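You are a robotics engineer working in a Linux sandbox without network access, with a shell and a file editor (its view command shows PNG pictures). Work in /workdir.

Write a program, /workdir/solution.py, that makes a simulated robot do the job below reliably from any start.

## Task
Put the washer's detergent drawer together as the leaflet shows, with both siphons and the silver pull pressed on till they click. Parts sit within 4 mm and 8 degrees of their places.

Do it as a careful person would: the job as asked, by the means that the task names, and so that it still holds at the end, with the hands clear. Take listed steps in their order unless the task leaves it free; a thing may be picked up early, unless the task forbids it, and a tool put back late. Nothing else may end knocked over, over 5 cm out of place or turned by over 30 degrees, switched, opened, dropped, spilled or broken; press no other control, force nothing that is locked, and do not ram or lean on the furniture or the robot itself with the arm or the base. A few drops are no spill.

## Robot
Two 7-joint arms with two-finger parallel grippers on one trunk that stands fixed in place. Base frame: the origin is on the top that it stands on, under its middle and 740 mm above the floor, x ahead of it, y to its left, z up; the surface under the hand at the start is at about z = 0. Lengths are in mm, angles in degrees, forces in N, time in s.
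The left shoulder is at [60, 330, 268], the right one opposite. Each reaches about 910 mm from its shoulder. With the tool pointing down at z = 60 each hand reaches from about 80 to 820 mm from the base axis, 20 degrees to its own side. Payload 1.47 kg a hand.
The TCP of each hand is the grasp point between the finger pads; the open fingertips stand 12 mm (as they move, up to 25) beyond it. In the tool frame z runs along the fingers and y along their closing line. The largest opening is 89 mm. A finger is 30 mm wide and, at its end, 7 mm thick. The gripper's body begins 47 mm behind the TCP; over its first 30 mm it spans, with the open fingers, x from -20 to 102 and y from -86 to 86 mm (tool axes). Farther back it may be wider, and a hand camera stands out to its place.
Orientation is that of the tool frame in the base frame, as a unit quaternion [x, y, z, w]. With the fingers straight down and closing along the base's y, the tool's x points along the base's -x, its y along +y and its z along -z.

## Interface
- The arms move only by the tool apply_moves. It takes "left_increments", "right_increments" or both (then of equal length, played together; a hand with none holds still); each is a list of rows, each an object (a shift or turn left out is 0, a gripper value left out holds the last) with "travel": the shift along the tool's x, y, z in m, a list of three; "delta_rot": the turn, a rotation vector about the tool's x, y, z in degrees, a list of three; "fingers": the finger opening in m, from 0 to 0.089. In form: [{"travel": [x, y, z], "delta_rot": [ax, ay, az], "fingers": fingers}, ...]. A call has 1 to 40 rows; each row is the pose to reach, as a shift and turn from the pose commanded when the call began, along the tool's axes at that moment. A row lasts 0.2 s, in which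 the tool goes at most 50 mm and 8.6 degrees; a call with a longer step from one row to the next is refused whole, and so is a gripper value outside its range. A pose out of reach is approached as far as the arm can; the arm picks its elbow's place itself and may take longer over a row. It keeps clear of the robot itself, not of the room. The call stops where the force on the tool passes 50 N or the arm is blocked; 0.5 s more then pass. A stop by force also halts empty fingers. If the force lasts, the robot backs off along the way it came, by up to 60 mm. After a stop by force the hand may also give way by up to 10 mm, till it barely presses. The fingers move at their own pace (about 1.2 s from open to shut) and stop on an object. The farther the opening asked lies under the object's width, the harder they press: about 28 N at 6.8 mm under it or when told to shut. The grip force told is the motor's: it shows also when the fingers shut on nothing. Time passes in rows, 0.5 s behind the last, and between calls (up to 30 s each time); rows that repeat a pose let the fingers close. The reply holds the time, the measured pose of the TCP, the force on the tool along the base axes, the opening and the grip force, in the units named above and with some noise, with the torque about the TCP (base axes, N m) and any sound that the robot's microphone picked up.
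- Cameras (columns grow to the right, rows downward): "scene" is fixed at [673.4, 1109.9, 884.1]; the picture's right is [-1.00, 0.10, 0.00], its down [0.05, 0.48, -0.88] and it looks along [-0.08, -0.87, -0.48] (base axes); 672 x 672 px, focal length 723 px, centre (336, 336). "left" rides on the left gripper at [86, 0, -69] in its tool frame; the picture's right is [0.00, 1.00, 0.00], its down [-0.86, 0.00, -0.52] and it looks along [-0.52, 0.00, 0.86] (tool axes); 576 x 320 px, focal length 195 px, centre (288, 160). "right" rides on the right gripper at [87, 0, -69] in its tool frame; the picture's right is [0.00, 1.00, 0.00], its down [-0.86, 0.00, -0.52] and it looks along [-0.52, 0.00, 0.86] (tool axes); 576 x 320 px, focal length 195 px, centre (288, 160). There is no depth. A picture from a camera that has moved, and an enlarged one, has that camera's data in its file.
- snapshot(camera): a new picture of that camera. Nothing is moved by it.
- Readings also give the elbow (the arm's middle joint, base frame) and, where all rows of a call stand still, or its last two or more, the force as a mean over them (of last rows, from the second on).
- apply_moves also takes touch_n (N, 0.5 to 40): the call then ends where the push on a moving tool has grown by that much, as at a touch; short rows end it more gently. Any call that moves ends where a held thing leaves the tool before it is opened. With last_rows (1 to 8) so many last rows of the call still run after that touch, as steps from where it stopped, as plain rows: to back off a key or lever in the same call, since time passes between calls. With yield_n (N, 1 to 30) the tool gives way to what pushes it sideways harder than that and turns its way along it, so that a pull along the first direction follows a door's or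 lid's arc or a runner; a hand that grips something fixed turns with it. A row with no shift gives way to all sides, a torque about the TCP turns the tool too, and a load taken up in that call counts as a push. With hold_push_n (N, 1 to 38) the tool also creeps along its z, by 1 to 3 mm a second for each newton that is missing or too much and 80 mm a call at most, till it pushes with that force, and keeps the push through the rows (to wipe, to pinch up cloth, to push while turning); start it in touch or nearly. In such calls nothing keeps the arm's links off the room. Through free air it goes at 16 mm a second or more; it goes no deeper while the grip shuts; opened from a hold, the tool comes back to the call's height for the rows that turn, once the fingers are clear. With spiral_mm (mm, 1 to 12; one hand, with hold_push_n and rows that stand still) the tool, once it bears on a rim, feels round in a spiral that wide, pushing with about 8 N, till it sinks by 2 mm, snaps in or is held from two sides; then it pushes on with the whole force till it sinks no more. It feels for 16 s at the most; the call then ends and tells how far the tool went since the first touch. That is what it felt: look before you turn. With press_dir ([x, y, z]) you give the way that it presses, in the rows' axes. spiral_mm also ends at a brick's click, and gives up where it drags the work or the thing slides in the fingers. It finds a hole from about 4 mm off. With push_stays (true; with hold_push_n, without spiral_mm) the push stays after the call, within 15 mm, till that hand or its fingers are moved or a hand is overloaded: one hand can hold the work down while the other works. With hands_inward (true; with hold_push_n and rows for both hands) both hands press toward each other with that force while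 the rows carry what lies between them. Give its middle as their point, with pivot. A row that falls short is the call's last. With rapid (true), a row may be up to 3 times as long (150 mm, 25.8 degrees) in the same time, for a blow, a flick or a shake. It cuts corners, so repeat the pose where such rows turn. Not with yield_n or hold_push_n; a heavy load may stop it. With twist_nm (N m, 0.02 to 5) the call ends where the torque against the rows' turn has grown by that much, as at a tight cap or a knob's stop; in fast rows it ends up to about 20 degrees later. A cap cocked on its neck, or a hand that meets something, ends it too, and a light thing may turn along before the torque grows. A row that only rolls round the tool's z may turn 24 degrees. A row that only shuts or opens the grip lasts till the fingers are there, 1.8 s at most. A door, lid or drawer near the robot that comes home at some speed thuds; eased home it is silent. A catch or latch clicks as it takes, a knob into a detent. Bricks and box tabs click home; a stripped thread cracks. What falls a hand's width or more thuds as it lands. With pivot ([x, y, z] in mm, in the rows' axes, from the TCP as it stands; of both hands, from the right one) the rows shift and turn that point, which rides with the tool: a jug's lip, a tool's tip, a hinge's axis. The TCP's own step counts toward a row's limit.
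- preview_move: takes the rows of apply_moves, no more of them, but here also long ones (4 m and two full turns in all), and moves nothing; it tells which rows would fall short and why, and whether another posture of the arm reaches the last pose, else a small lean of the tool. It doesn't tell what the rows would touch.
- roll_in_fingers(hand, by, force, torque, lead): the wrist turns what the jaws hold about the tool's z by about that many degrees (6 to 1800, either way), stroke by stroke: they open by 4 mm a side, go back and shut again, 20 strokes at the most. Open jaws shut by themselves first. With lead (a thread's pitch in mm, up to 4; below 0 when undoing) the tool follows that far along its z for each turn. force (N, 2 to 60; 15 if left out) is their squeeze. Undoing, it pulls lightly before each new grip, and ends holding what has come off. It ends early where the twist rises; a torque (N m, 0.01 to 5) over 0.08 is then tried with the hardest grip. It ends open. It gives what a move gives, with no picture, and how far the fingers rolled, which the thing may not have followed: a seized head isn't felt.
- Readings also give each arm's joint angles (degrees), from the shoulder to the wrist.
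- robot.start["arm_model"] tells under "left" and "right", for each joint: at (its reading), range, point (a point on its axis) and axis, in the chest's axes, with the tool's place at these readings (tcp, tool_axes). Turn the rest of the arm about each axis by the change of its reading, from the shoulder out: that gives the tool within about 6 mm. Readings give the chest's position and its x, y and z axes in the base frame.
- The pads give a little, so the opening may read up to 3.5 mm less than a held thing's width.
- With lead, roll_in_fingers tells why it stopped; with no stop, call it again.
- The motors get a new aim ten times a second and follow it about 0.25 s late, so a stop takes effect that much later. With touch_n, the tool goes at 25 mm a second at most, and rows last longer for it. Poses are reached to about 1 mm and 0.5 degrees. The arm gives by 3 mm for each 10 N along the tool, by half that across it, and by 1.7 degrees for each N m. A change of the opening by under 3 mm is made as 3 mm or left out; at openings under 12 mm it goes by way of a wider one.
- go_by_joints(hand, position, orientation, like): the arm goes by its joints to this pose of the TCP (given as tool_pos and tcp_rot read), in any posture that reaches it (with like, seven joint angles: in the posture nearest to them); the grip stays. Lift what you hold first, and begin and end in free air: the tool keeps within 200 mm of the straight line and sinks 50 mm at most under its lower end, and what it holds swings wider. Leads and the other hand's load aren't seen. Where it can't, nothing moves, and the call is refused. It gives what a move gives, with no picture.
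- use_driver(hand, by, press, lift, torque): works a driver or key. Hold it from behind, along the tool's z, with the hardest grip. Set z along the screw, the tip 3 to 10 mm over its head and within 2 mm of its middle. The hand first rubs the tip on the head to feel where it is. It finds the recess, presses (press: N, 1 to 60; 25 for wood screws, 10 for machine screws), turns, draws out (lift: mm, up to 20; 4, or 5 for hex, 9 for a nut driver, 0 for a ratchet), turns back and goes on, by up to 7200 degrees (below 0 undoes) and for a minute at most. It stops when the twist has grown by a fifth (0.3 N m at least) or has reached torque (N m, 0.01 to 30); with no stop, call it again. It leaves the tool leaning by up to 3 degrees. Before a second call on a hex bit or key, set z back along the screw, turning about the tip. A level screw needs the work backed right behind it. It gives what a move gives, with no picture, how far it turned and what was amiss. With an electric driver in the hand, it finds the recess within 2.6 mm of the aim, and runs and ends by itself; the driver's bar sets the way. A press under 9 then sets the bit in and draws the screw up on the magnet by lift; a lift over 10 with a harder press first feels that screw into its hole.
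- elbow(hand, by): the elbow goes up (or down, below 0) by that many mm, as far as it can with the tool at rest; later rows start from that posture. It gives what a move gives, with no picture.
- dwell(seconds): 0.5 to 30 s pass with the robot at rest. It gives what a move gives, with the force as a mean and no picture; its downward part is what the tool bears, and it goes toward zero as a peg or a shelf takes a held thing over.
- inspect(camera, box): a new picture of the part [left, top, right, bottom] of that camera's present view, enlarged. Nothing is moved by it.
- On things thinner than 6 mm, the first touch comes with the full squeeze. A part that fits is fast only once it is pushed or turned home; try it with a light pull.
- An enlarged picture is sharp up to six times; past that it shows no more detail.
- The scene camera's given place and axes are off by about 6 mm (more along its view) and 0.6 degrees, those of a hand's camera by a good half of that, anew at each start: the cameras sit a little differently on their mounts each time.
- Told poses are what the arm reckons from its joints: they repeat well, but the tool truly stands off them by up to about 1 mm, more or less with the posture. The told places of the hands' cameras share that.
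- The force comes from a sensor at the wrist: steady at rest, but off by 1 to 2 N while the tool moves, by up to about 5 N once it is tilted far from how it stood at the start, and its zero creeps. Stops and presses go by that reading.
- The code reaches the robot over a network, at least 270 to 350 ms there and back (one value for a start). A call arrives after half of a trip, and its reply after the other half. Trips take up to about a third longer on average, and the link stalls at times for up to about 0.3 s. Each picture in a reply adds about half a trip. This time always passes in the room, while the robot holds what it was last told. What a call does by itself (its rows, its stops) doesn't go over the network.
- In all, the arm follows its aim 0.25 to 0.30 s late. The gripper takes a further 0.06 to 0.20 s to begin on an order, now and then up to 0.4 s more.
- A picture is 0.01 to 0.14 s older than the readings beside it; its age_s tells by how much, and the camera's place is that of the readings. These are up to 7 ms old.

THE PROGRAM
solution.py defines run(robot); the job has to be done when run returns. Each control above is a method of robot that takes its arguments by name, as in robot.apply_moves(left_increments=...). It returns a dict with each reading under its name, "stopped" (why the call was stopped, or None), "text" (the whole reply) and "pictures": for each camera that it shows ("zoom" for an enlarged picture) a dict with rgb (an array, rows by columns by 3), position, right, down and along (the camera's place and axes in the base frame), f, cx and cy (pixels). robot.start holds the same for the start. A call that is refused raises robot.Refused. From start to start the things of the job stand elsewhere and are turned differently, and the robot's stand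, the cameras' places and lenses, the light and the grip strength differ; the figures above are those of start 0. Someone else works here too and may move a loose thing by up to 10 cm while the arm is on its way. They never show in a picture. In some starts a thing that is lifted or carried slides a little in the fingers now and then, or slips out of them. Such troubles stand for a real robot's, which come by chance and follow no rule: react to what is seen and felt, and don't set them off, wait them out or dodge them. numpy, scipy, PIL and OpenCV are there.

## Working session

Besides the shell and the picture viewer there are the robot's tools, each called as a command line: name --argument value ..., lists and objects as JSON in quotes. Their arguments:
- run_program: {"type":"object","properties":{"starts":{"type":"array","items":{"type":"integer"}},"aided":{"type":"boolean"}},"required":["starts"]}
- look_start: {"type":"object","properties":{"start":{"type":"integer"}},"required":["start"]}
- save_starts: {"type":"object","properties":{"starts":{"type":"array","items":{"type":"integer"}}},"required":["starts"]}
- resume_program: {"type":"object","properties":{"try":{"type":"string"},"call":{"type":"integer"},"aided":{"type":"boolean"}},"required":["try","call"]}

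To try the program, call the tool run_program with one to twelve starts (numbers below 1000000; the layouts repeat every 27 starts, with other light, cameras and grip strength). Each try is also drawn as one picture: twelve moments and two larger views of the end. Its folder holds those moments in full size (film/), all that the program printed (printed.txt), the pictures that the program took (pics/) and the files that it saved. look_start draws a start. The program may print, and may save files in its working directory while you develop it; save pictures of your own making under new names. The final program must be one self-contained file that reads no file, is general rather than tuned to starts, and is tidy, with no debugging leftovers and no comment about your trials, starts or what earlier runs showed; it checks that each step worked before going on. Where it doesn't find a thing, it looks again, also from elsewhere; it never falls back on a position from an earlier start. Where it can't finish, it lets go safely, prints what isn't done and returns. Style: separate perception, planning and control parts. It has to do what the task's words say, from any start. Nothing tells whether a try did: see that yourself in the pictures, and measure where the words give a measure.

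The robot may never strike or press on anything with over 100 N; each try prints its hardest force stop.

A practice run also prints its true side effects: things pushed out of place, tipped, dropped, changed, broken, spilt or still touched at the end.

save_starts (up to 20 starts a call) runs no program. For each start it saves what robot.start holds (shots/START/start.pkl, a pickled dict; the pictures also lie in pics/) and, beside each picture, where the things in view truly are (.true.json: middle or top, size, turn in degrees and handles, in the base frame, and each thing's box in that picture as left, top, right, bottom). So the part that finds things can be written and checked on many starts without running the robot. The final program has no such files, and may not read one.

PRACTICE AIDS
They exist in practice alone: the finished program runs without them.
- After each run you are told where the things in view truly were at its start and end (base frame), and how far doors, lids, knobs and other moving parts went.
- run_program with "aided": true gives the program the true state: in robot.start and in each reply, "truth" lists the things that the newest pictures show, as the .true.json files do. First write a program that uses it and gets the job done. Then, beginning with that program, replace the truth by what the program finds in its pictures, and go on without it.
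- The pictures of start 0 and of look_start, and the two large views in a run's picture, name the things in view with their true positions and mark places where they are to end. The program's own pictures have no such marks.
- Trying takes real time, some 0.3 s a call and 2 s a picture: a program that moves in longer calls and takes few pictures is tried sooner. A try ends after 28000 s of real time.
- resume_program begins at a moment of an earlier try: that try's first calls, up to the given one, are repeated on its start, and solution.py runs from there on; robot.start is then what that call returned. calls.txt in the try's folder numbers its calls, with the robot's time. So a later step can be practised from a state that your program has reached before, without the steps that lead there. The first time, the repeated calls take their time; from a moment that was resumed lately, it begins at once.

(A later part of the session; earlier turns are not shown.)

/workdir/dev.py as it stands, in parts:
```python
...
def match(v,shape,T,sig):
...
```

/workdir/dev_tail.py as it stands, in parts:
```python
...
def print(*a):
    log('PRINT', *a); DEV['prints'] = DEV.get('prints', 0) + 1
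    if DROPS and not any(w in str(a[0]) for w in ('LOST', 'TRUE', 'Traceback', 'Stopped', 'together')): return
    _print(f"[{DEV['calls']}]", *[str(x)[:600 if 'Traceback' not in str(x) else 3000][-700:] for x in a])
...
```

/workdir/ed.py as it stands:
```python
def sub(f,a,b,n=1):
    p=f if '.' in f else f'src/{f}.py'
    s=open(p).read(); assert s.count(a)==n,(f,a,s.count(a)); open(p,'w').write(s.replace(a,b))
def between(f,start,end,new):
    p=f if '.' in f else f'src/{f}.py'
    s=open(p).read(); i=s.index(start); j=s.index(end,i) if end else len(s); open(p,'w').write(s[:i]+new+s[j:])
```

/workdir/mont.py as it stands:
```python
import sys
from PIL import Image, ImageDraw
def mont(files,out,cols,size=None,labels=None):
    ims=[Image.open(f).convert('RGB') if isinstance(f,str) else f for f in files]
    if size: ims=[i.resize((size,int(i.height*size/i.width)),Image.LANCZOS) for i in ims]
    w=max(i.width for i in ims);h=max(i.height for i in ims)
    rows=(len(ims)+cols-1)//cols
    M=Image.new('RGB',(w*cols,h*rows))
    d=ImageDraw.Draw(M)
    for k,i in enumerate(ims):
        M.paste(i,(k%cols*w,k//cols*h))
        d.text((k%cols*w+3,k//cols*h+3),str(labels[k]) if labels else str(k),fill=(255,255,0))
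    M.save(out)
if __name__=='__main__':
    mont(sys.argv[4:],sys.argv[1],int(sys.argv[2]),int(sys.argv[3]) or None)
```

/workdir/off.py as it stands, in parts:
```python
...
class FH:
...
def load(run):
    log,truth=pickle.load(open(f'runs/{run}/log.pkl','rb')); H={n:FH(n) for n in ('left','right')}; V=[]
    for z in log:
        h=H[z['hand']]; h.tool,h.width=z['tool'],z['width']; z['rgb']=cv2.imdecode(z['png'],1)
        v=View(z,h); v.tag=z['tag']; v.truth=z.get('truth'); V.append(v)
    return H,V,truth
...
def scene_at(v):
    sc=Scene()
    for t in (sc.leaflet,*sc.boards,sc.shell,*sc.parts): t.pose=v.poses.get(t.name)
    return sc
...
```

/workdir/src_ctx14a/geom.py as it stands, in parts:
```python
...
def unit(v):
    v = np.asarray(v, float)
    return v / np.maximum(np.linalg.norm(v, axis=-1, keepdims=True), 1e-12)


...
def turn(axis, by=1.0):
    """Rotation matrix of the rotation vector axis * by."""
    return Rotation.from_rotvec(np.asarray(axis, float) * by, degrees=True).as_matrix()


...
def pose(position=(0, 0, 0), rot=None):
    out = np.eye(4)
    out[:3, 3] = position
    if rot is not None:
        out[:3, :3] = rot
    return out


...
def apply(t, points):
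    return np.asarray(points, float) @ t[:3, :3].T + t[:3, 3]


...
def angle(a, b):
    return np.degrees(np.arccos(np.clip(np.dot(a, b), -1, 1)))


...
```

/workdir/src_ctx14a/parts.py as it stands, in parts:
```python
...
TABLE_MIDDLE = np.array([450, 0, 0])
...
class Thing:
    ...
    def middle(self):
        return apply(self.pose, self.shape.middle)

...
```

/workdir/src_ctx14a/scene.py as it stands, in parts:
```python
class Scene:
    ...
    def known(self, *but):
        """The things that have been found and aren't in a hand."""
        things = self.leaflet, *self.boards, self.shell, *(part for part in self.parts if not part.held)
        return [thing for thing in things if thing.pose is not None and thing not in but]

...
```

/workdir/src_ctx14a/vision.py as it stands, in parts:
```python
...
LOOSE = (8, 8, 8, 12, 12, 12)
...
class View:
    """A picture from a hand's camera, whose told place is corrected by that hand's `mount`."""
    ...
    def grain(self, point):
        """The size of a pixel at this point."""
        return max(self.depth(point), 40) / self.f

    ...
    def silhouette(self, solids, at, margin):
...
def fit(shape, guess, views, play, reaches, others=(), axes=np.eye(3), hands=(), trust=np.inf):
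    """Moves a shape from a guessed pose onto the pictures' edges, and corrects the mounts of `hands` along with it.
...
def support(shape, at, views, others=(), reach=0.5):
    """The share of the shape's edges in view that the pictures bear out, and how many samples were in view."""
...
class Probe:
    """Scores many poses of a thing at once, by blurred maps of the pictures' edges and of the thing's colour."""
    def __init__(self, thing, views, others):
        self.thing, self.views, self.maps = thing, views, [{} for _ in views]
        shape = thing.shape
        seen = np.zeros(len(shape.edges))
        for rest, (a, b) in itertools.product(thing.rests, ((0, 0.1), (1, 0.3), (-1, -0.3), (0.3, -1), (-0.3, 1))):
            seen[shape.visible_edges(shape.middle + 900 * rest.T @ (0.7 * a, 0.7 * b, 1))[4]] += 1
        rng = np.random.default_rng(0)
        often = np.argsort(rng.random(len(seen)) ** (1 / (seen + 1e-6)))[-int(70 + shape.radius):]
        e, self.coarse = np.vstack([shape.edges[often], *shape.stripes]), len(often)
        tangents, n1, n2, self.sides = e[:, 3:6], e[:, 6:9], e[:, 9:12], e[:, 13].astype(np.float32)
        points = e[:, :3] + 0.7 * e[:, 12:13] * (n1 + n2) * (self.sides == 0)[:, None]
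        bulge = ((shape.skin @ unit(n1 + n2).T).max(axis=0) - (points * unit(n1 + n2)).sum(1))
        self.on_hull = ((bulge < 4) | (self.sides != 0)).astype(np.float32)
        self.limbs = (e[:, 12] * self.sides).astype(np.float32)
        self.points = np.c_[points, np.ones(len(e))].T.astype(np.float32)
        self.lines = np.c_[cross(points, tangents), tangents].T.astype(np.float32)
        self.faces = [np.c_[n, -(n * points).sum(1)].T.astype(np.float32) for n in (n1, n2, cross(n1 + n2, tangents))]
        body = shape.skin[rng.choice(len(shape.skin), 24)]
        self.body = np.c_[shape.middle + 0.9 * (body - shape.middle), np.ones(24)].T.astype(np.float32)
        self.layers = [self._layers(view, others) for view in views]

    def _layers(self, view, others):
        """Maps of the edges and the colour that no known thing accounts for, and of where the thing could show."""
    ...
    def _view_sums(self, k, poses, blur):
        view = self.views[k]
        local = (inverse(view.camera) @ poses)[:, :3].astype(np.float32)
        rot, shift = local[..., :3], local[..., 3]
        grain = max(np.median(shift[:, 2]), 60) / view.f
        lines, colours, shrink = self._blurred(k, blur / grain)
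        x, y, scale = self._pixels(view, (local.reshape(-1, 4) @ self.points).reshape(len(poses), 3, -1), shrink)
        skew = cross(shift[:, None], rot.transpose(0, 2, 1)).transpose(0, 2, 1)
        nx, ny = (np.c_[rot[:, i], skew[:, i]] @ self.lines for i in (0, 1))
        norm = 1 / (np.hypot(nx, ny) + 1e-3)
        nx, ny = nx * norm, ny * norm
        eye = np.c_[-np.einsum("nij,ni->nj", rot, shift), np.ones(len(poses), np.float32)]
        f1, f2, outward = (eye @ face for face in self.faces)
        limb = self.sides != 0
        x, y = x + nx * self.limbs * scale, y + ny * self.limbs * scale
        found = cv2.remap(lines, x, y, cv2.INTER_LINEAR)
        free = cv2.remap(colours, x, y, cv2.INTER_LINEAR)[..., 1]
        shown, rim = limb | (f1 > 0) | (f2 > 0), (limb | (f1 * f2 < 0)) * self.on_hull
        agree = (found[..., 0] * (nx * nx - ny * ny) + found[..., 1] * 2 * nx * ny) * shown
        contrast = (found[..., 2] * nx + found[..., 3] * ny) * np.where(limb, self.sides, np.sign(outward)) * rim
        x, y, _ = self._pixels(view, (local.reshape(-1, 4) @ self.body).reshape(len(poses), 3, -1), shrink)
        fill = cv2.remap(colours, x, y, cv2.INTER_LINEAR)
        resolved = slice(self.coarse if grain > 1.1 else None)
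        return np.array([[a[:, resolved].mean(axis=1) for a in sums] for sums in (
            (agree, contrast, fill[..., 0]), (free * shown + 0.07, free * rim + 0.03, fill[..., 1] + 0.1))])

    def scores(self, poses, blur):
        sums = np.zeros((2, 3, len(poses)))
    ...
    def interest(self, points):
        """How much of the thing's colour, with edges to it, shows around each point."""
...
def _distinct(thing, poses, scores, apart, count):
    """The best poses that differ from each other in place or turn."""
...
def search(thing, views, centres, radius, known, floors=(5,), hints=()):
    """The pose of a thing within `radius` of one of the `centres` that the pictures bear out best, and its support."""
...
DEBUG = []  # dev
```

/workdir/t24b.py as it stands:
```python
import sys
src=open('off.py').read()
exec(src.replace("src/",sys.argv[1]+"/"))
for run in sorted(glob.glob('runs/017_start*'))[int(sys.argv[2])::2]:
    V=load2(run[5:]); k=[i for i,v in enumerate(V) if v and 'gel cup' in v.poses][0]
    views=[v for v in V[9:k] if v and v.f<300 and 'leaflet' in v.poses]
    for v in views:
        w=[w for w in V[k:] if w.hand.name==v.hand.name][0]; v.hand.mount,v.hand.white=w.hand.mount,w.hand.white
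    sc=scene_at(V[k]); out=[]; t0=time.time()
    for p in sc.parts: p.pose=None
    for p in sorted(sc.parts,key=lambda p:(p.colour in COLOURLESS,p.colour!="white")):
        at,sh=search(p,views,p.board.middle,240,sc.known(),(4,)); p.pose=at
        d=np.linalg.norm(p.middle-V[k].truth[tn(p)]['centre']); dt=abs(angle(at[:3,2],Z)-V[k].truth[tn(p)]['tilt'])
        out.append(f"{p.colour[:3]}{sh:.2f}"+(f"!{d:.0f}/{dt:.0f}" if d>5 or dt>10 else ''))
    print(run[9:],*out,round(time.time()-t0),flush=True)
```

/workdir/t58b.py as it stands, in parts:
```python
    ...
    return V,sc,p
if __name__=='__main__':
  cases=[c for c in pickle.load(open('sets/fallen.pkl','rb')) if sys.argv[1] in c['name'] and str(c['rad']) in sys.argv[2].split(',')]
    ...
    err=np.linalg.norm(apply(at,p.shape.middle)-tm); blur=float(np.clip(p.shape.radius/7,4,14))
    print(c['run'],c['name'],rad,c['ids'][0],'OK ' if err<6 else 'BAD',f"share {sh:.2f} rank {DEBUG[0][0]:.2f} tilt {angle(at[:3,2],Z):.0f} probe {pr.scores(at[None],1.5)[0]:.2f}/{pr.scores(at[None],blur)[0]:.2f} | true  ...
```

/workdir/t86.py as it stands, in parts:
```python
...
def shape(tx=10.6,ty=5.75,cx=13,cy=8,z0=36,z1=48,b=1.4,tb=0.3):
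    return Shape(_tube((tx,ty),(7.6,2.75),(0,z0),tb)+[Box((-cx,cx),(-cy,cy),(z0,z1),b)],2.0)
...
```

View /workdir/pics/m.png

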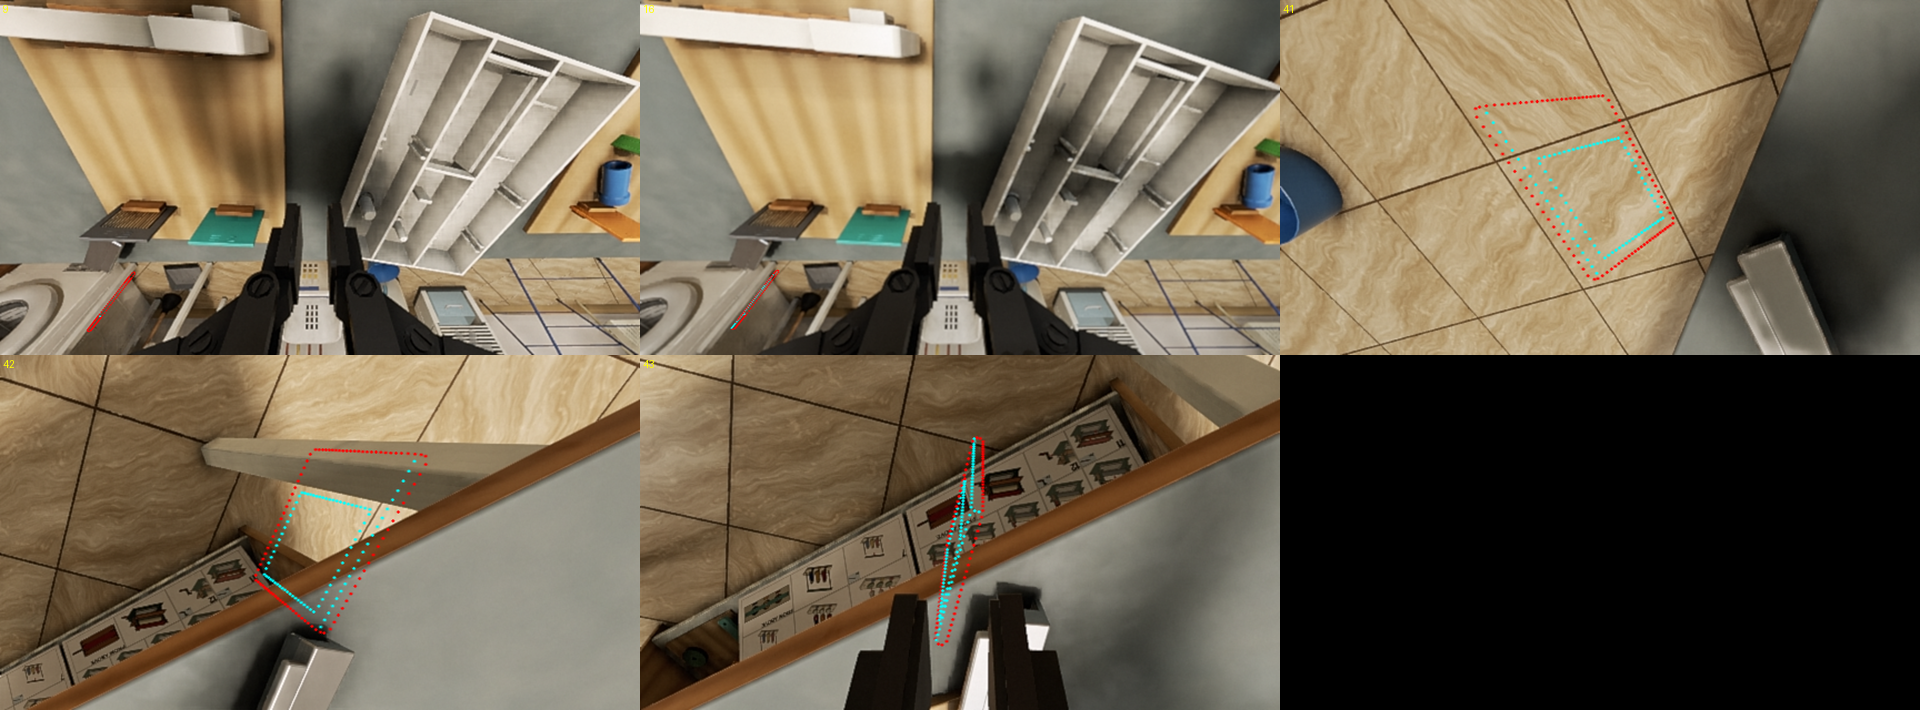

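```bash
cd /workdir && export OMP_NUM_THREADS=1 OPENBLAS_NUM_THREADS=1 && cat > t97.py <<'E'
# collect wide searches of the sieve (all wrong ones, some right ones) into sets/wide.pkl
import re,glob,pickle,os,numpy as np
out=[]; k=0
for f in sorted(glob.glob('runs/*/log.txt')):
    n=int(f[5:8]) if f[5:8].isdigit() else 0
    if n<20 or not os.path.exists(f[:-3]+'pkl'): continue
    todo=[]; survey=True; prev=-1; lastv=-1
    for l in open(f):
        m0=re.match(r'\[\d+ v(-?\d+)',l)
        if m0 and int(m0[1])!=lastv: prev,lastv=lastv,int(m0[1])
        if 'CHECKPOINT' in l: survey=False
        m=re.search(r'v(\d+) .*find dark sieve (170|240|280|550) (-?[\d.]+) \[([\d.-]+).*\|T d=\[(.*?)\] tilt (\d+)/(\d+)',l)
        if m:
            ok=np.linalg.norm([float(x) for x in m[5].split()])<8; k+=1
            first=survey and m[2] in('240','280') and int(m[1])<30
            if not ok or not first or k%8==0: todo.append((int(m[1]),int(m[2]),ok,first,prev))
    if not todo: continue
    L,T=pickle.load(open(f[:-3]+'pkl','rb'))
    for v,rad,ok,first,prev in todo:
        if v+1>=len(L): continue
        ids=[i for i in range(8,v+1) if L[i]['f']<300] if first else list(range(prev+1,v+1))
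        zs=[dict(L[i]) for i in ids]
        if first:
            for z in zs:
                w=[w for w in L[v+1:] if w['hand']==z['hand']][0]; z['mount'],z['white']=w['mount'],w['white']
        poses=dict(L[v+1 if first else v]['poses'])
        if first: poses.pop('dark sieve',None); poses.pop('silver pull',None)
        out.append(dict(run=f[5:-8],v=v,rad=rad,ok=ok,first=first,views=zs,poses=poses,true=L[v]['truth']['dark sieve']))
        print(f[5:-8],v,rad,ok,first,len(ids),L[v]['truth']['dark sieve']['centre'],L[v]['truth']['dark sieve']['tilt'])
pickle.dump(out,open('sets/wide.pkl','wb'))
E
python t97.py
```

```text
021_start14 33 240 True False 3 [626.0, -218.0, 35.0] 0
021_start29 45 240 True False 3 [605.0, -270.0, 35.0] 0
021_start44 33 240 True False 3 [555.0, -270.0, 35.0] 0
022_start23 21 280 True True 14 [603.0, -369.0, 35.0] 0
024_start28 21 240 True True 14 [607.0, -299.0, 35.0] 0
024_start74 21 240 True True 14 [239.0, -326.0, 35.0] 0
025_start47 27 240 True True 20 [239.0, -326.0, 35.0] 0
026_start27 164 170 False False 3 [583.0, -104.0, 9.0] 75
026_start27 177 280 False False 10 [583.0, -104.0, 9.0] 75
026_start27 196 550 False False 16 [583.0, -104.0, 9.0] 75
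026_start41 198 170 False False 3 [618.0, -25.0, 2.0] 90
026_start41 211 280 False False 10 [618.0, -25.0, 2.0] 90
026_start41 230 550 False False 16 [618.0, -25.0, 2.0] 90
026_start41 240 170 False False 3 [618.0, -25.0, 2.0] 90
026_start44 164 170 False False 3 [441.0, -30.0, 6.0] 90
026_start44 177 280 False False 10 [441.0, -30.0, 6.0] 90
026_start44 196 550 False False 16 [441.0, -30.0, 6.0] 90
026_start44 206 170 False False 3 [441.0, -30.0, 6.0] 90
026_start44 219 280 False False 10 [441.0, -30.0, 6.0] 90
029_start14 27 240 False True 20 [626.0, -218.0, 35.0] 0
035_start1004 101 170 False False 3 [627.0, -256.0, 35.0] 179
035_start1004 113 280 True False 9 [627.0, -256.0, 35.0] 179
035_start1015 21 240 True True 14 [561.0, -313.0, 35.0] 0
036_start1019 21 240 True True 14 [239.0, -326.0, 35.0] 0
042_start2003 21 240 True True 14 [612.0, -348.0, 35.0] 0
042_start2024 21 240 True True 14 [612.0, -256.0, 35.0] 0
042_start2024 115 170 False False 3 [612.0, -256.0, 35.0] 0
042_start2024 127 280 False False 9 [612.0, -256.0, 35.0] 0
042_start2024 145 550 False False 15 [612.0, -256.0, 35.0] 0
042_start2024 154 170 False False 3 [612.0, -256.0, 35.0] 0
042_start2024 166 280 False False 9 [612.0, -256.0, 35.0] 0
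042_start2024 184 550 False False 15 [612.0, -256.0, 35.0] 0
042_start2024 193 170 False False 3 [612.0, -256.0, 35.0] 0
042_start2024 205 280 False False 9 [612.0, -256.0, 35.0] 0
042_start2024 223 550 False False 15 [612.0, -256.0, 35.0] 0
042_start2024 232 170 False False 3 [612.0, -256.0, 35.0] 0
042_start2024 244 280 False False 9 [612.0, -256.0, 35.0] 0
042_start2024 262 550 False False 15 [612.0, -256.0, 35.0] 0
042_start2024 271 170 True False 3 [612.0, -256.0, 35.0] 0
043_start2025 21 240 True True 14 [608.0, -266.0, 35.0] 0
043_start2025 21 280 False True 14 [608.0, -266.0, 35.0] 0
043_start2025 46 170 False False 3 [608.0, -266.0, 35.0] 0
043_start2025 58 280 False False 9 [608.0, -266.0, 35.0] 0
043_start2025 76 550 True False 15 [608.0, -266.0, 35.0] 0
```

```bash
cd /workdir && export OMP_NUM_THREADS=1 OPENBLAS_NUM_THREADS=1 && cat > t98.py <<'E'
import os
exec(open("off.py").read().replace("src/",os.environ.get("SRC","src")+"/"))
def build(c):
    V=[]
    for z in c['views']:
        h=FH(z['hand']); h.tool,h.width,h.mount,h.white=z['tool'],z['width'],z['mount'],z['white']; z['rgb']=cv2.imdecode(z['png'],1); v=View(z,h); v.poses=c['poses']; V.append(v)
    sc=scene_at(V[-1]); p=next(p for p in sc.parts if 'sieve' in p.name)
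    p.tried=[np.eye(4)]*(c['run'][:3] in('026','035') and not c['first'])
    return V,sc,p
def area(p,at,V):
    m=apply(at,p.shape.middle)
    return sum((v.silhouette(p.shape.solids,at,0)&v.clear).sum()*v.grain(m)**2 for v in V)/p.shape.radius**2
if __name__=='__main__':
  for c in pickle.load(open('sets/wide.pkl','rb'))[3:][int(sys.argv[1])::2]:
    V,sc,p=build(c); tm=np.array(c['true']['centre']); rad=c['rad']
    centre={170:lambda:p.middle,240:lambda:p.board.middle,280:lambda:[t.middle for t in (*sc.boards,sc.shell)],550:lambda:TABLE_MIDDLE}[rad]()
    if rad<200 and np.linalg.norm((tm-p.middle)[:2])>rad: continue
    t0=time.time(); at,sh=search(p,V,centre,rad,sc.known(p),(4,40) if rad<200 else (4,),[] if p.pose is None else [p.pose]); t1=time.time()-t0
    err=lambda a:np.linalg.norm(apply(a,p.shape.middle)-tm)
    good=[r for r in DEBUG if err(r[1])<8]; bad=[r for r in DEBUG if err(r[1])>=8]
    def d(r): return f"rank {r[0]:.2f} share {r[2]:.2f} n {support(p.shape,r[1],V,sc.known(p))[1]:4.0f} area {area(p,r[1],V):5.1f} tilt {angle(r[1][:3,2],Z):3.0f}"
    s=''
    if c['true']['tilt'] in (0,179):
        R=turn(Z,c['true']['yaw']); tt=fit(p.shape,pose(tm-R@p.shape.middle,R),V,LOOSE,(1,0.7,0.5),sc.known(p)); a,n=support(p.shape,tt,V,sc.known(p)); pr=Probe(p,V,sc.known(p))
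        s=f"| true share {a:.2f} n {n:.0f} area {area(p,tt,V):.1f} rank {(a+pr.scores(tt[None],1.5)[0])*(n+1)**.1+.2:.2f}"
    print(c['run'],c['v'],rad,'OK ' if err(at)<8 else 'BAD','good:',d(good[0]) if good else None,'bad:',d(bad[0]) if bad else None,s,f'{t1:.0f}s',flush=True)
E
python t98.py 0 > w0.txt 2>&1 & python t98.py 1 > w1.txt 2>&1; wait; cat w0.txt w1.txt | sort
```

```text
022_start23 21 280 OK  good: rank 1.92 share 0.55 n  871 area  10.0 tilt   1 bad: rank 1.55 share 0.49 n  263 area   0.7 tilt   4 | true share 0.55 n 873 area 10.0 rank 1.92 14s
024_start28 21 240 OK  good: rank 1.87 share 0.54 n  994 area  10.0 tilt   2 bad: rank 1.51 share 0.42 n  960 area   9.3 tilt   2 | true share 0.50 n 1054 area 10.0 rank 1.81 10s
024_start74 21 240 OK  good: rank 1.90 share 0.57 n  530 area   6.8 tilt   1 bad: rank 1.04 share 0.31 n  544 area   5.4 tilt  31 | true share 0.57 n 528 area 6.8 rank 1.89 8s
025_start47 27 240 OK  good: rank 1.79 share 0.50 n 1046 area  11.4 tilt   1 bad: rank 1.06 share 0.22 n 2043 area  14.8 tilt   6 | true share 0.49 n 1054 area 11.8 rank 1.78 14s
026_start27 164 170 BAD good: None bad: rank 1.27 share 0.37 n  412 area   1.5 tilt  16  4s
026_start27 177 280 OK  good: rank 1.56 share 0.52 n  990 area  16.6 tilt  74 bad: rank 1.27 share 0.37 n  932 area   8.1 tilt   6  13s
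026_start27 196 550 BAD good: None bad: rank 1.57 share 0.38 n 1614 area  10.2 tilt  11  22s
026_start41 198 170 BAD good: None bad: rank 1.36 share 0.42 n  371 area   2.1 tilt   4  4s
026_start41 211 280 BAD good: None bad: rank 1.36 share 0.54 n  442 area  11.8 tilt  96  14s
026_start41 230 550 BAD good: None bad: rank 1.47 share 0.48 n  518 area   4.3 tilt  89  17s
026_start41 240 170 BAD good: rank 1.34 share 0.40 n  450 area   6.1 tilt  96 bad: rank 1.41 share 0.46 n  430 area   2.1 tilt  11  4s
026_start44 164 170 OK  good: rank 1.78 share 0.62 n  294 area   6.9 tilt  90 bad: rank 1.77 share 0.89 n   60 area   0.3 tilt   9  2s
026_start44 177 280 BAD good: None bad: rank 1.40 share 0.40 n  522 area   6.1 tilt   3  14s
026_start44 196 550 BAD good: None bad: rank 1.83 share 0.72 n  209 area   0.9 tilt  87  18s
026_start44 206 170 OK  good: rank 1.68 share 0.60 n  254 area   6.4 tilt  91 bad: rank 1.45 share 0.51 n  314 area   6.5 tilt  90  4s
026_start44 219 280 BAD good: None bad: rank 1.51 share 0.35 n  430 area   1.6 tilt 102  13s
029_start14 27 240 OK  good: rank 1.64 share 0.46 n  979 area   8.1 tilt   4 bad: rank 1.19 share 0.30 n 1396 area   6.9 tilt  18 | true share 0.47 n 962 area 8.9 rank 1.67 14s
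035_start1004 101 170 BAD good: None bad: rank 1.58 share 0.65 n  106 area   0.2 tilt  88 | true share 0.63 n 134 area 1.5 rank 1.65 4s
035_start1004 113 280 OK  good: rank 1.96 share 0.61 n  670 area   5.1 tilt   1 bad: rank 1.25 share 0.34 n  842 area   4.6 tilt   5 | true share 0.57 n 678 area 5.1 rank 1.86 14s
035_start1015 21 240 OK  good: rank 1.71 share 0.50 n  802 area   8.2 tilt   3 bad: rank 1.38 share 0.43 n  418 area   1.9 tilt   5 | true share 0.50 n 778 area 8.4 rank 1.71 9s
036_start1019 21 240 OK  good: rank 1.78 share 0.53 n  653 area   6.8 tilt   1 bad: rank 1.33 share 0.40 n  630 area   3.0 tilt  56 | true share 0.53 n 649 area 6.7 rank 1.77 9s
042_start2003 21 240 OK  good: rank 1.93 share 0.55 n  844 area   7.8 tilt   0 bad: rank 1.42 share 0.35 n  839 area   8.2 tilt   0 | true share 0.54 n 846 area 7.8 rank 1.91 7s
042_start2024 115 170 BAD good: None bad: rank 1.62 share 0.49 n  437 area   2.0 tilt   6 | true share 0.56 n 262 area 2.8 rank 1.69 3s
042_start2024 127 280 BAD good: None bad: rank 1.28 share 0.31 n  741 area   6.3 tilt  10 | true share 0.47 n 484 area 3.7 rank 1.48 14s
042_start2024 145 550 BAD good: None bad: rank 1.58 share 0.35 n 1366 area  11.3 tilt   4 | true share 0.48 n 1064 area 8.0 rank 1.66 18s
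042_start2024 154 170 BAD good: None bad: rank 2.08 share 0.74 n   90 area   0.2 tilt   8 | true share 0.62 n 310 area 3.6 rank 1.85 3s
042_start2024 166 280 BAD good: None bad: rank 1.36 share 0.31 n 1044 area   7.4 tilt   5 | true share 0.49 n 478 area 3.6 rank 1.51 13s
042_start2024 184 550 BAD good: None bad: rank 1.60 share 0.35 n 1431 area  11.0 tilt   2 | true share 0.47 n 1052 area 8.1 rank 1.70 18s
042_start2024 193 170 BAD good: None bad: rank 1.60 share 0.49 n  435 area   2.0 tilt   7 | true share 0.57 n 262 area 2.8 rank 1.69 3s
042_start2024 205 280 BAD good: None bad: rank 1.35 share 0.33 n  804 area   6.2 tilt  11 | true share 0.45 n 494 area 3.7 rank 1.46 12s
042_start2024 21 240 OK  good: rank 1.93 share 0.57 n  760 area   7.3 tilt   2 bad: rank 1.25 share 0.33 n  792 area   7.5 tilt   4 | true share 0.58 n 772 area 7.2 rank 1.94 10s
042_start2024 223 550 BAD good: None bad: rank 1.49 share 0.30 n 1066 area   9.0 tilt   2 | true share 0.44 n 992 area 9.0 rank 1.58 18s
042_start2024 232 170 BAD good: None bad: rank 1.56 share 0.46 n  436 area   2.0 tilt   8 | true share 0.57 n 260 area 2.7 rank 1.69 3s
042_start2024 244 280 BAD good: None bad: rank 1.26 share 0.34 n  888 area   5.9 tilt  16 | true share 0.49 n 446 area 3.7 rank 1.50 13s
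042_start2024 262 550 BAD good: None bad: rank 1.50 share 0.29 n 1000 area   8.7 tilt   1 | true share 0.44 n 1070 area 9.1 rank 1.55 16s
042_start2024 271 170 OK  good: rank 1.65 share 0.59 n  357 area   4.2 tilt   4 bad: rank 1.21 share 0.40 n  276 area   3.1 tilt  89 | true share 0.63 n 322 area 4.2 rank 1.79 2s
043_start2025 21 240 OK  good: rank 1.73 share 0.49 n  876 area   6.7 tilt   3 bad: rank 1.19 share 0.12 n  350 area   1.0 tilt 103 | true share 0.47 n 859 area 6.9 rank 1.71 5s
043_start2025 21 280 BAD good: rank 1.71 share 0.47 n  863 area   7.0 tilt   1 bad: rank 1.79 share 0.65 n  331 area   0.8 tilt  90 | true share 0.47 n 859 area 6.9 rank 1.71 9s
043_start2025 58 280 BAD good: None bad: rank 1.56 share 0.60 n  199 area   2.6 tilt   7 | true share 0.48 n 562 area 4.9 rank 1.53 11s
043_start2025 76 550 OK  good: rank 1.66 share 0.49 n  747 area   5.1 tilt   0 bad: rank 1.41 share 0.42 n  476 area   5.0 tilt  85 | true share 0.49 n 741 area 5.2 rank 1.64 18s
```

```bash
cd /workdir && export OMP_NUM_THREADS=1 OPENBLAS_NUM_THREADS=1 && cat > t99.py <<'E'
exec(open('t98.py').read().split("if __name__")[0])
# where does the true pose get lost?
for c in pickle.load(open('sets/wide.pkl','rb'))[3:]:
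    if c['ok'] or c['true']['tilt'] not in (0,179) or (c['run']=='042_start2024' and c['v']>170): continue
    V,sc,p=build(c); tm=np.array(c['true']['centre']); rad=c['rad']
    centres=np.atleast_2d({170:lambda:p.middle,240:lambda:p.board.middle,280:lambda:[t.middle for t in (*sc.boards,sc.shell)],550:lambda:TABLE_MIDDLE}[rad]())[:,:2]
    if rad<200 and np.linalg.norm((tm-p.middle)[:2])>rad: continue
    pr=Probe(p,V,sc.known(p)); blur=float(np.clip(p.shape.radius/7,4,14))
    spans=[np.arange(a.min()-rad,a.max()+rad+1,1.4*blur) for a in centres.T]
    cells=np.stack(np.meshgrid(*spans,(4,40) if rad<200 else (4,)),-1).reshape(-1,3); cells=cells[np.linalg.norm(cells[:,None,:2]-centres,axis=2).min(axis=1)<=rad]; cells[:,0]=np.maximum(cells[:,0],100)
    it=pr.interest(cells+p.shape.middle[2]*Z); k=np.linalg.norm(cells-[*tm[:2],4],axis=1).argmin()
    R=turn(Z,c['true']['yaw']); tt=pose(tm-R@p.shape.middle,R)
    order=np.argsort(-it); cs=cells[order[:min(2500,(it>=0.4*it.max()).sum())]]
    starts=[]
    for way in p.rests:
        sweep=360/p.twins if abs(way[2,2])>0.99 else 360; lift=((p.shape.middle-p.shape.skin)@way[2]).max()
        for yaw in np.arange(0,sweep,np.degrees(1.4*blur/p.shape.radius)):
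            P=np.tile(pose(rot=turn(Z,yaw)@way),(len(cs),1,1)); P[:,:3,3]=cs+lift*Z-P[0,:3,:3]@p.shape.middle; starts.append(P)
    starts=np.concatenate(starts); s=pr.scores(starts,blur); mid=starts[:,:3,:3]@p.shape.middle+starts[:,:3,3]
    near=(np.linalg.norm(mid-tm,axis=1)<9)&(np.abs(starts[:,:3,1]@R[:,1])>0.97)
    D=_distinct(p,starts,s,2.2*blur,400); dm=D[:,:3,:3]@p.shape.middle+D[:,:3,3]; dn=np.flatnonzero((np.linalg.norm(dm-tm,axis=1)<14)&(np.abs(D[:,:3,1]@R[:,1])>0.9))
    print(c['run'],c['v'],rad,f"interest {it[k]/it.max():.2f} place {(it>it[k]).sum()} of {len(it)} | true scores",[round(float(pr.scores(tt[None],b)[0]),2) for b in (blur,blur/2,1.5)],'near start',s[near].max().round(2) if near.any() else None,'best',s.max().round(2),'distinct place',dn[:1],flush=True)
E
python t99.py
```

```text
029_start14 27 240 interest 0.82 place 32 of 2687 | true scores [0.38, 0.3, 0.27] near start 0.36 best 0.36 distinct place [0]
035_start1004 101 170 interest 0.99 place 2 of 2694 | true scores [0.37, 0.35, 0.26] near start 0.43 best 0.43 distinct place [0]
042_start2024 115 170 interest 0.95 place 3 of 2694 | true scores [0.45, 0.41, 0.3] near start 0.43 best 0.45 distinct place [18]
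042_start2024 127 280 interest 0.77 place 721 of 7621 | true scores [0.28, 0.27, 0.22] near start 0.29 best 0.37 distinct place [17]
042_start2024 145 550 interest 0.63 place 1060 of 14097 | true scores [0.3, 0.25, 0.25] near start 0.27 best 0.45 distinct place [61]
042_start2024 154 170 interest 0.58 place 546 of 2694 | true scores [0.46, 0.37, 0.29] near start 0.42 best 0.51 distinct place [14]
042_start2024 166 280 interest 0.77 place 744 of 7621 | true scores [0.29, 0.27, 0.22] near start 0.3 best 0.36 distinct place [15]
043_start2025 21 280 interest 0.67 place 198 of 7754 | true scores [0.48, 0.36, 0.3] near start 0.42 best 0.42 distinct place [2]
043_start2025 58 280 interest 0.97 place 2 of 7754 | true scores [0.35, 0.29, 0.23] near start 0.31 best 0.31 distinct place [1]
```

```bash
cd /workdir && export OMP_NUM_THREADS=1 OPENBLAS_NUM_THREADS=1 && cat > e96.py <<'E'
exec(open('ed.py').read())
sub('vision','''        resolved = slice(self.coarse if grain > 1.1 else None)
        return np.array([[a[:, resolved].mean(axis=1) for a in sums] for sums in (
''','''        resolved = slice(self.coarse if grain > 1.1 else None)
        # A flat thing that is seen edge-on would match any line, so such a view counts for little.
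        breadth = np.abs(unit(eye[:, :3] - self.thing.shape.middle)) @ self.frontage
        return np.minimum(breadth / 0.5, 1) * np.array([[a[:, resolved].mean(axis=1) for a in sums] for sums in (
''')
sub('vision','''        self.layers = [self._layers(view, others) for view in views]
''','''        self.frontage = unit(1 / (shape.high - shape.low))
        self.layers = [self._layers(view, others) for view in views]
''')
E
python e96.py; python t98.py 0 > w0.txt 2>&1 & python t98.py 1 > w1.txt 2>&1; wait; cat w0.txt w1.txt | sort
```

```text
022_start23 21 280 OK  good: rank 1.89 share 0.55 n  871 area  10.0 tilt   1 bad: rank 1.09 share 0.42 n  519 area   6.4 tilt  15 | true share 0.55 n 873 area 10.0 rank 1.89 13s
024_start28 21 240 OK  good: rank 1.85 share 0.55 n  965 area  10.0 tilt   2 bad: rank 1.07 share 0.29 n 1008 area  17.5 tilt  89 | true share 0.50 n 1054 area 10.0 rank 1.78 9s
024_start74 21 240 OK  good: rank 1.82 share 0.57 n  528 area   6.8 tilt   1 bad: rank 0.83 share 0.22 n  520 area   5.8 tilt  29 | true share 0.57 n 528 area 6.8 rank 1.82 7s
025_start47 27 240 OK  good: rank 1.74 share 0.51 n  925 area  12.0 tilt   3 bad: rank 1.17 share 0.37 n  881 area   9.2 tilt  24 | true share 0.49 n 1054 area 11.8 rank 1.73 14s
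026_start27 164 170 OK  good: rank 1.69 share 0.53 n  440 area   6.7 tilt  86 bad: rank 1.29 share 0.43 n  436 area   6.7 tilt  86  5s
026_start27 177 280 OK  good: rank 1.56 share 0.52 n  990 area  16.6 tilt  74 bad: rank 1.18 share 0.29 n  797 area   9.3 tilt   3  14s
026_start27 196 550 OK  good: rank 1.65 share 0.47 n 1766 area  28.2 tilt  87 bad: rank 1.19 share 0.37 n 1626 area   9.7 tilt  12  19s
026_start41 198 170 BAD good: rank 0.87 share 0.21 n  440 area   6.5 tilt  75 bad: rank 1.20 share 0.33 n  207 area   2.6 tilt   5  4s
026_start41 211 280 BAD good: None bad: rank 1.35 share 0.53 n  443 area  11.7 tilt  95  11s
026_start41 230 550 BAD good: None bad: rank 1.34 share 0.49 n  514 area   4.3 tilt  86  20s
026_start41 240 170 OK  good: rank 1.42 share 0.45 n  436 area   6.3 tilt  94 bad: rank 1.22 share 0.35 n  396 area   2.4 tilt   4  3s
026_start44 164 170 OK  good: rank 1.78 share 0.62 n  294 area   6.9 tilt  90 bad: rank 1.68 share 0.63 n  237 area   6.7 tilt  90  3s
026_start44 177 280 BAD good: rank 1.35 share 0.52 n  566 area  12.8 tilt  91 bad: rank 1.43 share 0.40 n  522 area   6.1 tilt   3  11s
026_start44 196 550 OK  good: rank 1.67 share 0.56 n 1078 area  27.1 tilt  88 bad: rank 1.42 share 0.48 n 1164 area  27.2 tilt  88  21s
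026_start44 206 170 OK  good: rank 1.68 share 0.60 n  254 area   6.4 tilt  91 bad: rank 1.36 share 0.46 n  350 area   6.6 tilt  89  3s
026_start44 219 280 BAD good: None bad: rank 1.24 share 0.34 n  430 area   1.7 tilt 101  14s
029_start14 27 240 OK  good: rank 1.61 share 0.50 n  884 area   8.9 tilt   1 bad: rank 1.23 share 0.32 n 1442 area  12.6 tilt   4 | true share 0.47 n 962 area 8.9 rank 1.58 11s
035_start1004 101 170 OK  good: rank 1.67 share 0.66 n  128 area   1.5 tilt   2 bad: rank 1.29 share 0.57 n  112 area   0.3 tilt   6 | true share 0.63 n 134 area 1.5 rank 1.62 4s
035_start1004 113 280 OK  good: rank 1.92 share 0.60 n  665 area   5.1 tilt   1 bad: rank 1.04 share 0.33 n  736 area   9.9 tilt  94 | true share 0.57 n 678 area 5.1 rank 1.84 11s
035_start1015 21 240 OK  good: rank 1.66 share 0.50 n  808 area   8.2 tilt   3 bad: rank 1.01 share 0.06 n  640 area   8.4 tilt  91 | true share 0.50 n 778 area 8.4 rank 1.64 10s
036_start1019 21 240 OK  good: rank 1.70 share 0.53 n  653 area   6.7 tilt   1 bad: rank 1.57 share 0.47 n  647 area   6.7 tilt   4 | true share 0.53 n 649 area 6.7 rank 1.69 7s
042_start2003 21 240 OK  good: rank 1.92 share 0.55 n  829 area   7.7 tilt   0 bad: rank 1.19 share 0.38 n  992 area  19.7 tilt  92 | true share 0.54 n 846 area 7.8 rank 1.90 7s
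042_start2024 115 170 OK  good: rank 1.71 share 0.59 n  255 area   2.7 tilt   0 bad: rank 1.15 share 0.42 n  342 area   3.4 tilt  12 | true share 0.56 n 262 area 2.8 rank 1.66 3s
042_start2024 127 280 BAD good: None bad: rank 1.09 share 0.27 n  758 area  14.1 tilt  91 | true share 0.47 n 484 area 3.7 rank 1.40 10s
042_start2024 145 550 BAD good: None bad: rank 1.52 share 0.39 n 1276 area   8.2 tilt   2 | true share 0.48 n 1064 area 8.0 rank 1.57 20s
042_start2024 154 170 OK  good: rank 1.83 share 0.62 n  310 area   3.6 tilt   1 bad: rank 1.22 share 0.34 n  258 area   1.2 tilt   3 | true share 0.62 n 310 area 3.6 rank 1.83 3s
042_start2024 166 280 BAD good: None bad: rank 1.09 share 0.27 n  764 area  13.9 tilt  92 | true share 0.49 n 478 area 3.6 rank 1.43 13s
042_start2024 184 550 BAD good: None bad: rank 1.51 share 0.39 n 1233 area   7.9 tilt   2 | true share 0.47 n 1052 area 8.1 rank 1.58 17s
042_start2024 193 170 OK  good: rank 1.58 share 0.48 n  220 area   2.8 tilt   3 bad: rank 1.27 share 0.41 n  340 area   3.5 tilt  11 | true share 0.57 n 262 area 2.8 rank 1.66 3s
042_start2024 205 280 BAD good: None bad: rank 1.06 share 0.25 n  754 area  13.8 tilt  92 | true share 0.45 n 494 area 3.7 rank 1.38 12s
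042_start2024 21 240 OK  good: rank 1.87 share 0.57 n  758 area   7.3 tilt   2 bad: rank 1.09 share 0.31 n 1048 area   6.2 tilt 120 | true share 0.58 n 772 area 7.2 rank 1.88 8s
042_start2024 223 550 BAD good: None bad: rank 1.42 share 0.34 n 1530 area  11.7 tilt   1 | true share 0.44 n 992 area 9.0 rank 1.50 21s
042_start2024 232 170 OK  good: rank 1.44 share 0.44 n  220 area   2.6 tilt   2 bad: rank 1.23 share 0.39 n  338 area   3.5 tilt  11 | true share 0.57 n 260 area 2.7 rank 1.67 3s
042_start2024 244 280 BAD good: None bad: rank 1.05 share 0.26 n  756 area  14.4 tilt  91 | true share 0.49 n 446 area 3.7 rank 1.43 12s
042_start2024 262 550 BAD good: None bad: rank 1.46 share 0.37 n 1255 area   9.3 tilt   2 | true share 0.44 n 1070 area 9.1 rank 1.46 17s
042_start2024 271 170 OK  good: rank 1.86 share 0.69 n  315 area   4.2 tilt   1 bad: rank 0.93 share 0.32 n  383 area   2.5 tilt  19 | true share 0.63 n 322 area 4.2 rank 1.77 2s
043_start2025 21 240 OK  good: rank 1.70 share 0.48 n  872 area   6.8 tilt   2 bad: rank 1.26 share 0.25 n  740 area   6.1 tilt   7 | true share 0.47 n 859 area 6.9 rank 1.68 5s
043_start2025 21 280 OK  good: rank 1.71 share 0.50 n  882 area   6.5 tilt   2 bad: rank 1.26 share 0.25 n  738 area   6.1 tilt   7 | true share 0.47 n 859 area 6.9 rank 1.68 9s
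043_start2025 58 280 OK  good: rank 1.53 share 0.48 n  550 area   4.8 tilt   2 bad: rank 1.15 share 0.27 n  852 area   6.8 tilt   3 | true share 0.48 n 562 area 4.9 rank 1.52 11s
043_start2025 76 550 OK  good: rank 1.62 share 0.50 n  733 area   5.1 tilt   0 bad: rank 1.30 share 0.41 n  502 area   5.0 tilt  85 | true share 0.49 n 741 area 5.2 rank 1.57 15s
```

```bash
cd /workdir && export OMP_NUM_THREADS=1 OPENBLAS_NUM_THREADS=1 && (python t58b.py '' 38 > f_new2.txt 2>&1 &) ; python t99.py; sleep 400; grep -c OK f_new2.txt; grep BAD f_new2.txt; grep -c OK f_new.txt;  grep BAD f_new.txt; wc -l f_new*.txt
```

```text
029_start14 27 240 interest 0.82 place 32 of 2687 | true scores [0.31, 0.25, 0.22] near start 0.3 best 0.3 distinct place [0]
035_start1004 101 170 interest 0.99 place 2 of 2694 | true scores [0.34, 0.32, 0.24] near start 0.4 best 0.4 distinct place [0]
042_start2024 115 170 interest 0.95 place 3 of 2694 | true scores [0.43, 0.39, 0.29] near start 0.4 best 0.4 distinct place [0]
042_start2024 127 280 interest 0.77 place 721 of 7621 | true scores [0.22, 0.2, 0.17] near start 0.24 best 0.3 distinct place [30]
042_start2024 145 550 interest 0.63 place 1060 of 14097 | true scores [0.26, 0.21, 0.2] near start 0.25 best 0.33 distinct place [47]
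042_start2024 154 170 interest 0.58 place 546 of 2694 | true scores [0.44, 0.35, 0.28] near start 0.41 best 0.41 distinct place [0]
042_start2024 166 280 interest 0.77 place 744 of 7621 | true scores [0.23, 0.2, 0.17] near start 0.25 best 0.3 distinct place [23]
043_start2025 21 280 interest 0.67 place 198 of 7754 | true scores [0.45, 0.35, 0.29] near start 0.4 best 0.4 distinct place [0]
043_start2025 58 280 interest 0.97 place 2 of 7754 | true scores [0.34, 0.29, 0.22] near start 0.3 best 0.3 distinct place [0]
112
117
  117 f_new.txt
  112 f_new2.txt
  229 total
```

```bash
cd /workdir && export OMP_NUM_THREADS=1 OPENBLAS_NUM_THREADS=1 && sleep 30; grep -c OK f_new2.txt; grep BAD f_new2.txt; cat t85.py | head -30; python t24b.py src 0 > s0n.txt 2>&1 & python t24b.py src 1 > s1n.txt 2>&1; wait; echo; cat s0n.txt s1n.txt; echo old; cat s0.txt s1.txt
```

```text
117
import collections
exec(open('off.py').read().replace("src/","SRC/".replace("SRC",__import__('sys').argv[1])))
def log(*a): pass
cases=pickle.load(open('runs/tmp/heldcases.pkl','rb'))
def view(z):
    h=FH(z['hand']); h.tool,h.width,h.mount,h.white=z['tool'],z['width'],z['mount'],z['white']; z=dict(z,rgb=cv2.imdecode(z['png'],1)); v=View(z,h); v.poses=z['poses']; v.truth=z['truth']; return v
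out=collections.defaultdict(list); ys=[]
for run,pn,chain,shell in cases:
    V=[view(z) for z in chain]; sc=scene_at(V[0]); p=next(p for p in sc.parts if p.name==pn); p.held=True
    if p.pose is None or tn(p) not in V[-1].truth: continue
    hold=h0=inverse(p.pose)@V[0].hand.tool; spot=apply(hold,(fingertip(V[0].hand.width)-5)*Z)
    for v in V:
        new,sh=fit_held(p,v,hold,spot,[t for t in scene_at(v).known() if t.name!=pn])
        if sh<0.45: new=hold
        d,by=gap(new,hold); ys.append(apply(inverse(new),spot)[1])
        if d>2 or by>4: hold=new
    e=apply(v.tool@inverse(new),p.shape.middle)-v.truth[tn(p)]['centre']
    out[pn].append((np.hypot(*(e-shell)[:2]),sh))
print('all',np.percentile([x[0] for v in out.values() for x in v],[50,90,97,100]),'y',np.percentile(np.abs(ys),[50,90,99]))
for p,v in out.items():
    a=np.array(v); print(f'   {p:15}',len(a),'err',np.percentile(a[:,0],[50,90,100]).round(1),'share',np.percentile(a[:,1],[0,10,50]).round(2),flush=True)
L,T=pickle.load(open('runs/039_start1039/log.pkl','rb'))
V=[view(L[i]) for i in (65,66,73,74)]; p=scene_at(V[0]).parts[2]; hold=inverse(p.pose)@V[0].hand.tool; spot=(0,0,42)
for v in V:
    new,sh=fit_held(p,v,hold,spot,[]); d,by=gap(new,hold)
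    if d>2 or by>4: hold=new
    print(round(sh,2),round(d,1),apply(v.tool@inverse(new),p.shape.middle)-v.truth[tn(p)]['centre'])

start0 pin0.56 blu0.56 gre0.66 ora0.66 tea0.60 yel0.59 pur0.65 whi0.56 dar0.56 sil0.53 51
start17 pin0.66 blu0.42 gre0.70 ora0.63 tea0.62 yel0.66 pur0.65 whi0.62 dar0.54 sil0.60 45
start20 pin0.56 blu0.58 gre0.63 ora0.57 tea0.61 yel0.40!5/9 pur0.61 whi0.68 dar0.61 sil0.62 42
start6 pin0.57 blu0.57 gre0.54 ora0.56 tea0.51 yel0.53 pur0.53 whi0.28!93/93 dar0.50 sil0.41!2/11 45
start13 pin0.52 blu0.57 gre0.62 ora0.58 tea0.58 yel0.67 pur0.61 whi0.61 dar0.52 sil0.65 46
start2 pin0.61 blu0.72 gre0.72 ora0.69 tea0.68 yel0.56!7/117 pur0.69 whi0.65 dar0.54 sil0.52 52
start25 pin0.67 blu0.58 gre0.73 ora0.61 tea0.67 yel0.49 pur0.64 whi0.64 dar0.54 sil0.48 44
start9 pin0.54 blu0.58 gre0.61 ora0.61 tea0.67 yel0.41!17/3 pur0.57 whi0.56 dar0.55 sil0.62 46
old
start0 pin0.56 blu0.56 gre0.63 ora0.66 tea0.60 yel0.59 pur0.66 whi0.56 dar0.56 sil0.53 47
start17 pin0.66 blu0.42 gre0.67 ora0.63 tea0.62 yel0.66 pur0.65 whi0.62 dar0.53 sil0.61 39
start20 pin0.55 blu0.59 gre0.64 ora0.57 tea0.60 yel0.40!5/9 pur0.61 whi0.68 dar0.61 sil0.63 37
start6 pin0.57 blu0.57 gre0.55 ora0.54 tea0.50 yel0.53 pur0.54 whi0.59 dar0.49 sil0.41!2/11 38
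start13 pin0.52 blu0.58 gre0.60 ora0.58 tea0.58 yel0.67 pur0.61 whi0.61 dar0.52 sil0.65 41
start2 pin0.61 blu0.73 gre0.70 ora0.69 tea0.68 yel0.57!7/117 pur0.69 whi0.65 dar0.54 sil0.52 45
start25 pin0.68 blu0.57 gre0.70 ora0.61 tea0.67 yel0.45!7/11 pur0.64 whi0.64 dar0.54 sil0.57 37
start9 pin0.53 blu0.58 gre0.60 ora0.59 tea0.68 yel0.44!8/6 pur0.57 whi0.56 dar0.57 sil0.62 40
```

```bash
cd /workdir && export OMP_NUM_THREADS=1 OPENBLAS_NUM_THREADS=1 && grep -n "breadth" src/vision.py && sed -i 's#np.minimum(breadth / 0.5, 1)#np.minimum(breadth / 0.35, 1)#' src/vision.py && (python t98.py 0 > w0.txt 2>&1 & python t98.py 1 > w1.txt 2>&1; wait; cat w0.txt w1.txt | sort | cut -c1-150 | grep BAD; cat w0.txt w1.txt | grep -c OK)  && (python t24b.py src 0 > s0n.txt 2>&1 & python t24b.py src 1 > s1n.txt 2>&1; wait; cat s0n.txt s1n.txt)
```

```text
329:        breadth = np.abs(unit(eye[:, :3] - self.thing.shape.middle)) @ self.frontage
330:        return np.minimum(breadth / 0.5, 1) * np.array([[a[:, resolved].mean(axis=1) for a in sums] for sums in (
026_start41 198 170 BAD good: rank 1.06 share 0.36 n  440 area   6.3 tilt  76 bad: rank 1.23 share 0.35 n  206 area   2.6 tilt   4  6s
026_start41 211 280 BAD good: None bad: rank 1.35 share 0.53 n  444 area  11.7 tilt  95  20s
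026_start41 230 550 BAD good: None bad: rank 1.38 share 0.49 n  516 area   4.3 tilt  86  26s
026_start44 219 280 BAD good: None bad: rank 1.32 share 0.34 n  430 area   1.7 tilt 101  17s
042_start2024 127 280 BAD good: None bad: rank 1.19 share 0.26 n  864 area   7.8 tilt   3 | true share 0.47 n 484 area 3.7 rank 1.43 18s
042_start2024 145 550 BAD good: None bad: rank 1.64 share 0.40 n 1244 area   7.9 tilt   2 | true share 0.48 n 1064 area 8.0 rank 1.60 25s
042_start2024 154 170 BAD good: None bad: rank 1.41 share 0.56 n  238 area   0.8 tilt  12 | true share 0.62 n 310 area 3.6 rank 1.85 4s
042_start2024 166 280 BAD good: None bad: rank 1.30 share 0.30 n 1048 area   7.8 tilt   2 | true share 0.49 n 478 area 3.6 rank 1.46 17s
042_start2024 184 550 BAD good: None bad: rank 1.56 share 0.39 n 1154 area   7.7 tilt   2 | true share 0.47 n 1052 area 8.1 rank 1.62 25s
042_start2024 205 280 BAD good: None bad: rank 1.23 share 0.29 n  817 area   7.6 tilt   1 | true share 0.45 n 494 area 3.7 rank 1.41 17s
042_start2024 223 550 BAD good: None bad: rank 1.47 share 0.34 n 1535 area  11.7 tilt   1 | true share 0.44 n 992 area 9.0 rank 1.52 26s
042_start2024 244 280 BAD good: None bad: rank 1.30 share 0.36 n  960 area   6.0 tilt  10 | true share 0.49 n 446 area 3.7 rank 1.46 17s
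042_start2024 262 550 BAD good: None bad: rank 1.52 share 0.37 n 1260 area   9.3 tilt   2 | true share 0.44 n 1070 area 9.1 rank 1.48 25s
27
start0 pin0.56 blu0.56 gre0.66 ora0.66 tea0.57 yel0.59 pur0.65 whi0.58 dar0.57 sil0.53 69
start17 pin0.66 blu0.42 gre0.70 ora0.62 tea0.62 yel0.66 pur0.65 whi0.62 dar0.54 sil0.60 57
start20 pin0.56 blu0.58 gre0.63 ora0.57 tea0.61 yel0.42 pur0.61 whi0.68 dar0.61 sil0.62 54
start6 pin0.57 blu0.57 gre0.54 ora0.56 tea0.50 yel0.53 pur0.53 whi0.59 dar0.49 sil0.41!2/11 60
start13 pin0.52 blu0.57 gre0.62 ora0.58 tea0.58 yel0.67 pur0.61 whi0.61 dar0.52 sil0.65 59
start2 pin0.61 blu0.72 gre0.72 ora0.69 tea0.68 yel0.56!7/117 pur0.69 whi0.65 dar0.53 sil0.52 66
start25 pin0.67 blu0.58 gre0.73 ora0.60 tea0.67 yel0.56 pur0.64 whi0.64 dar0.54 sil0.57 58
start9 pin0.54 blu0.57 gre0.61 ora0.61 tea0.67 yel0.44!8/6 pur0.57 whi0.56 dar0.55 sil0.62 62
```

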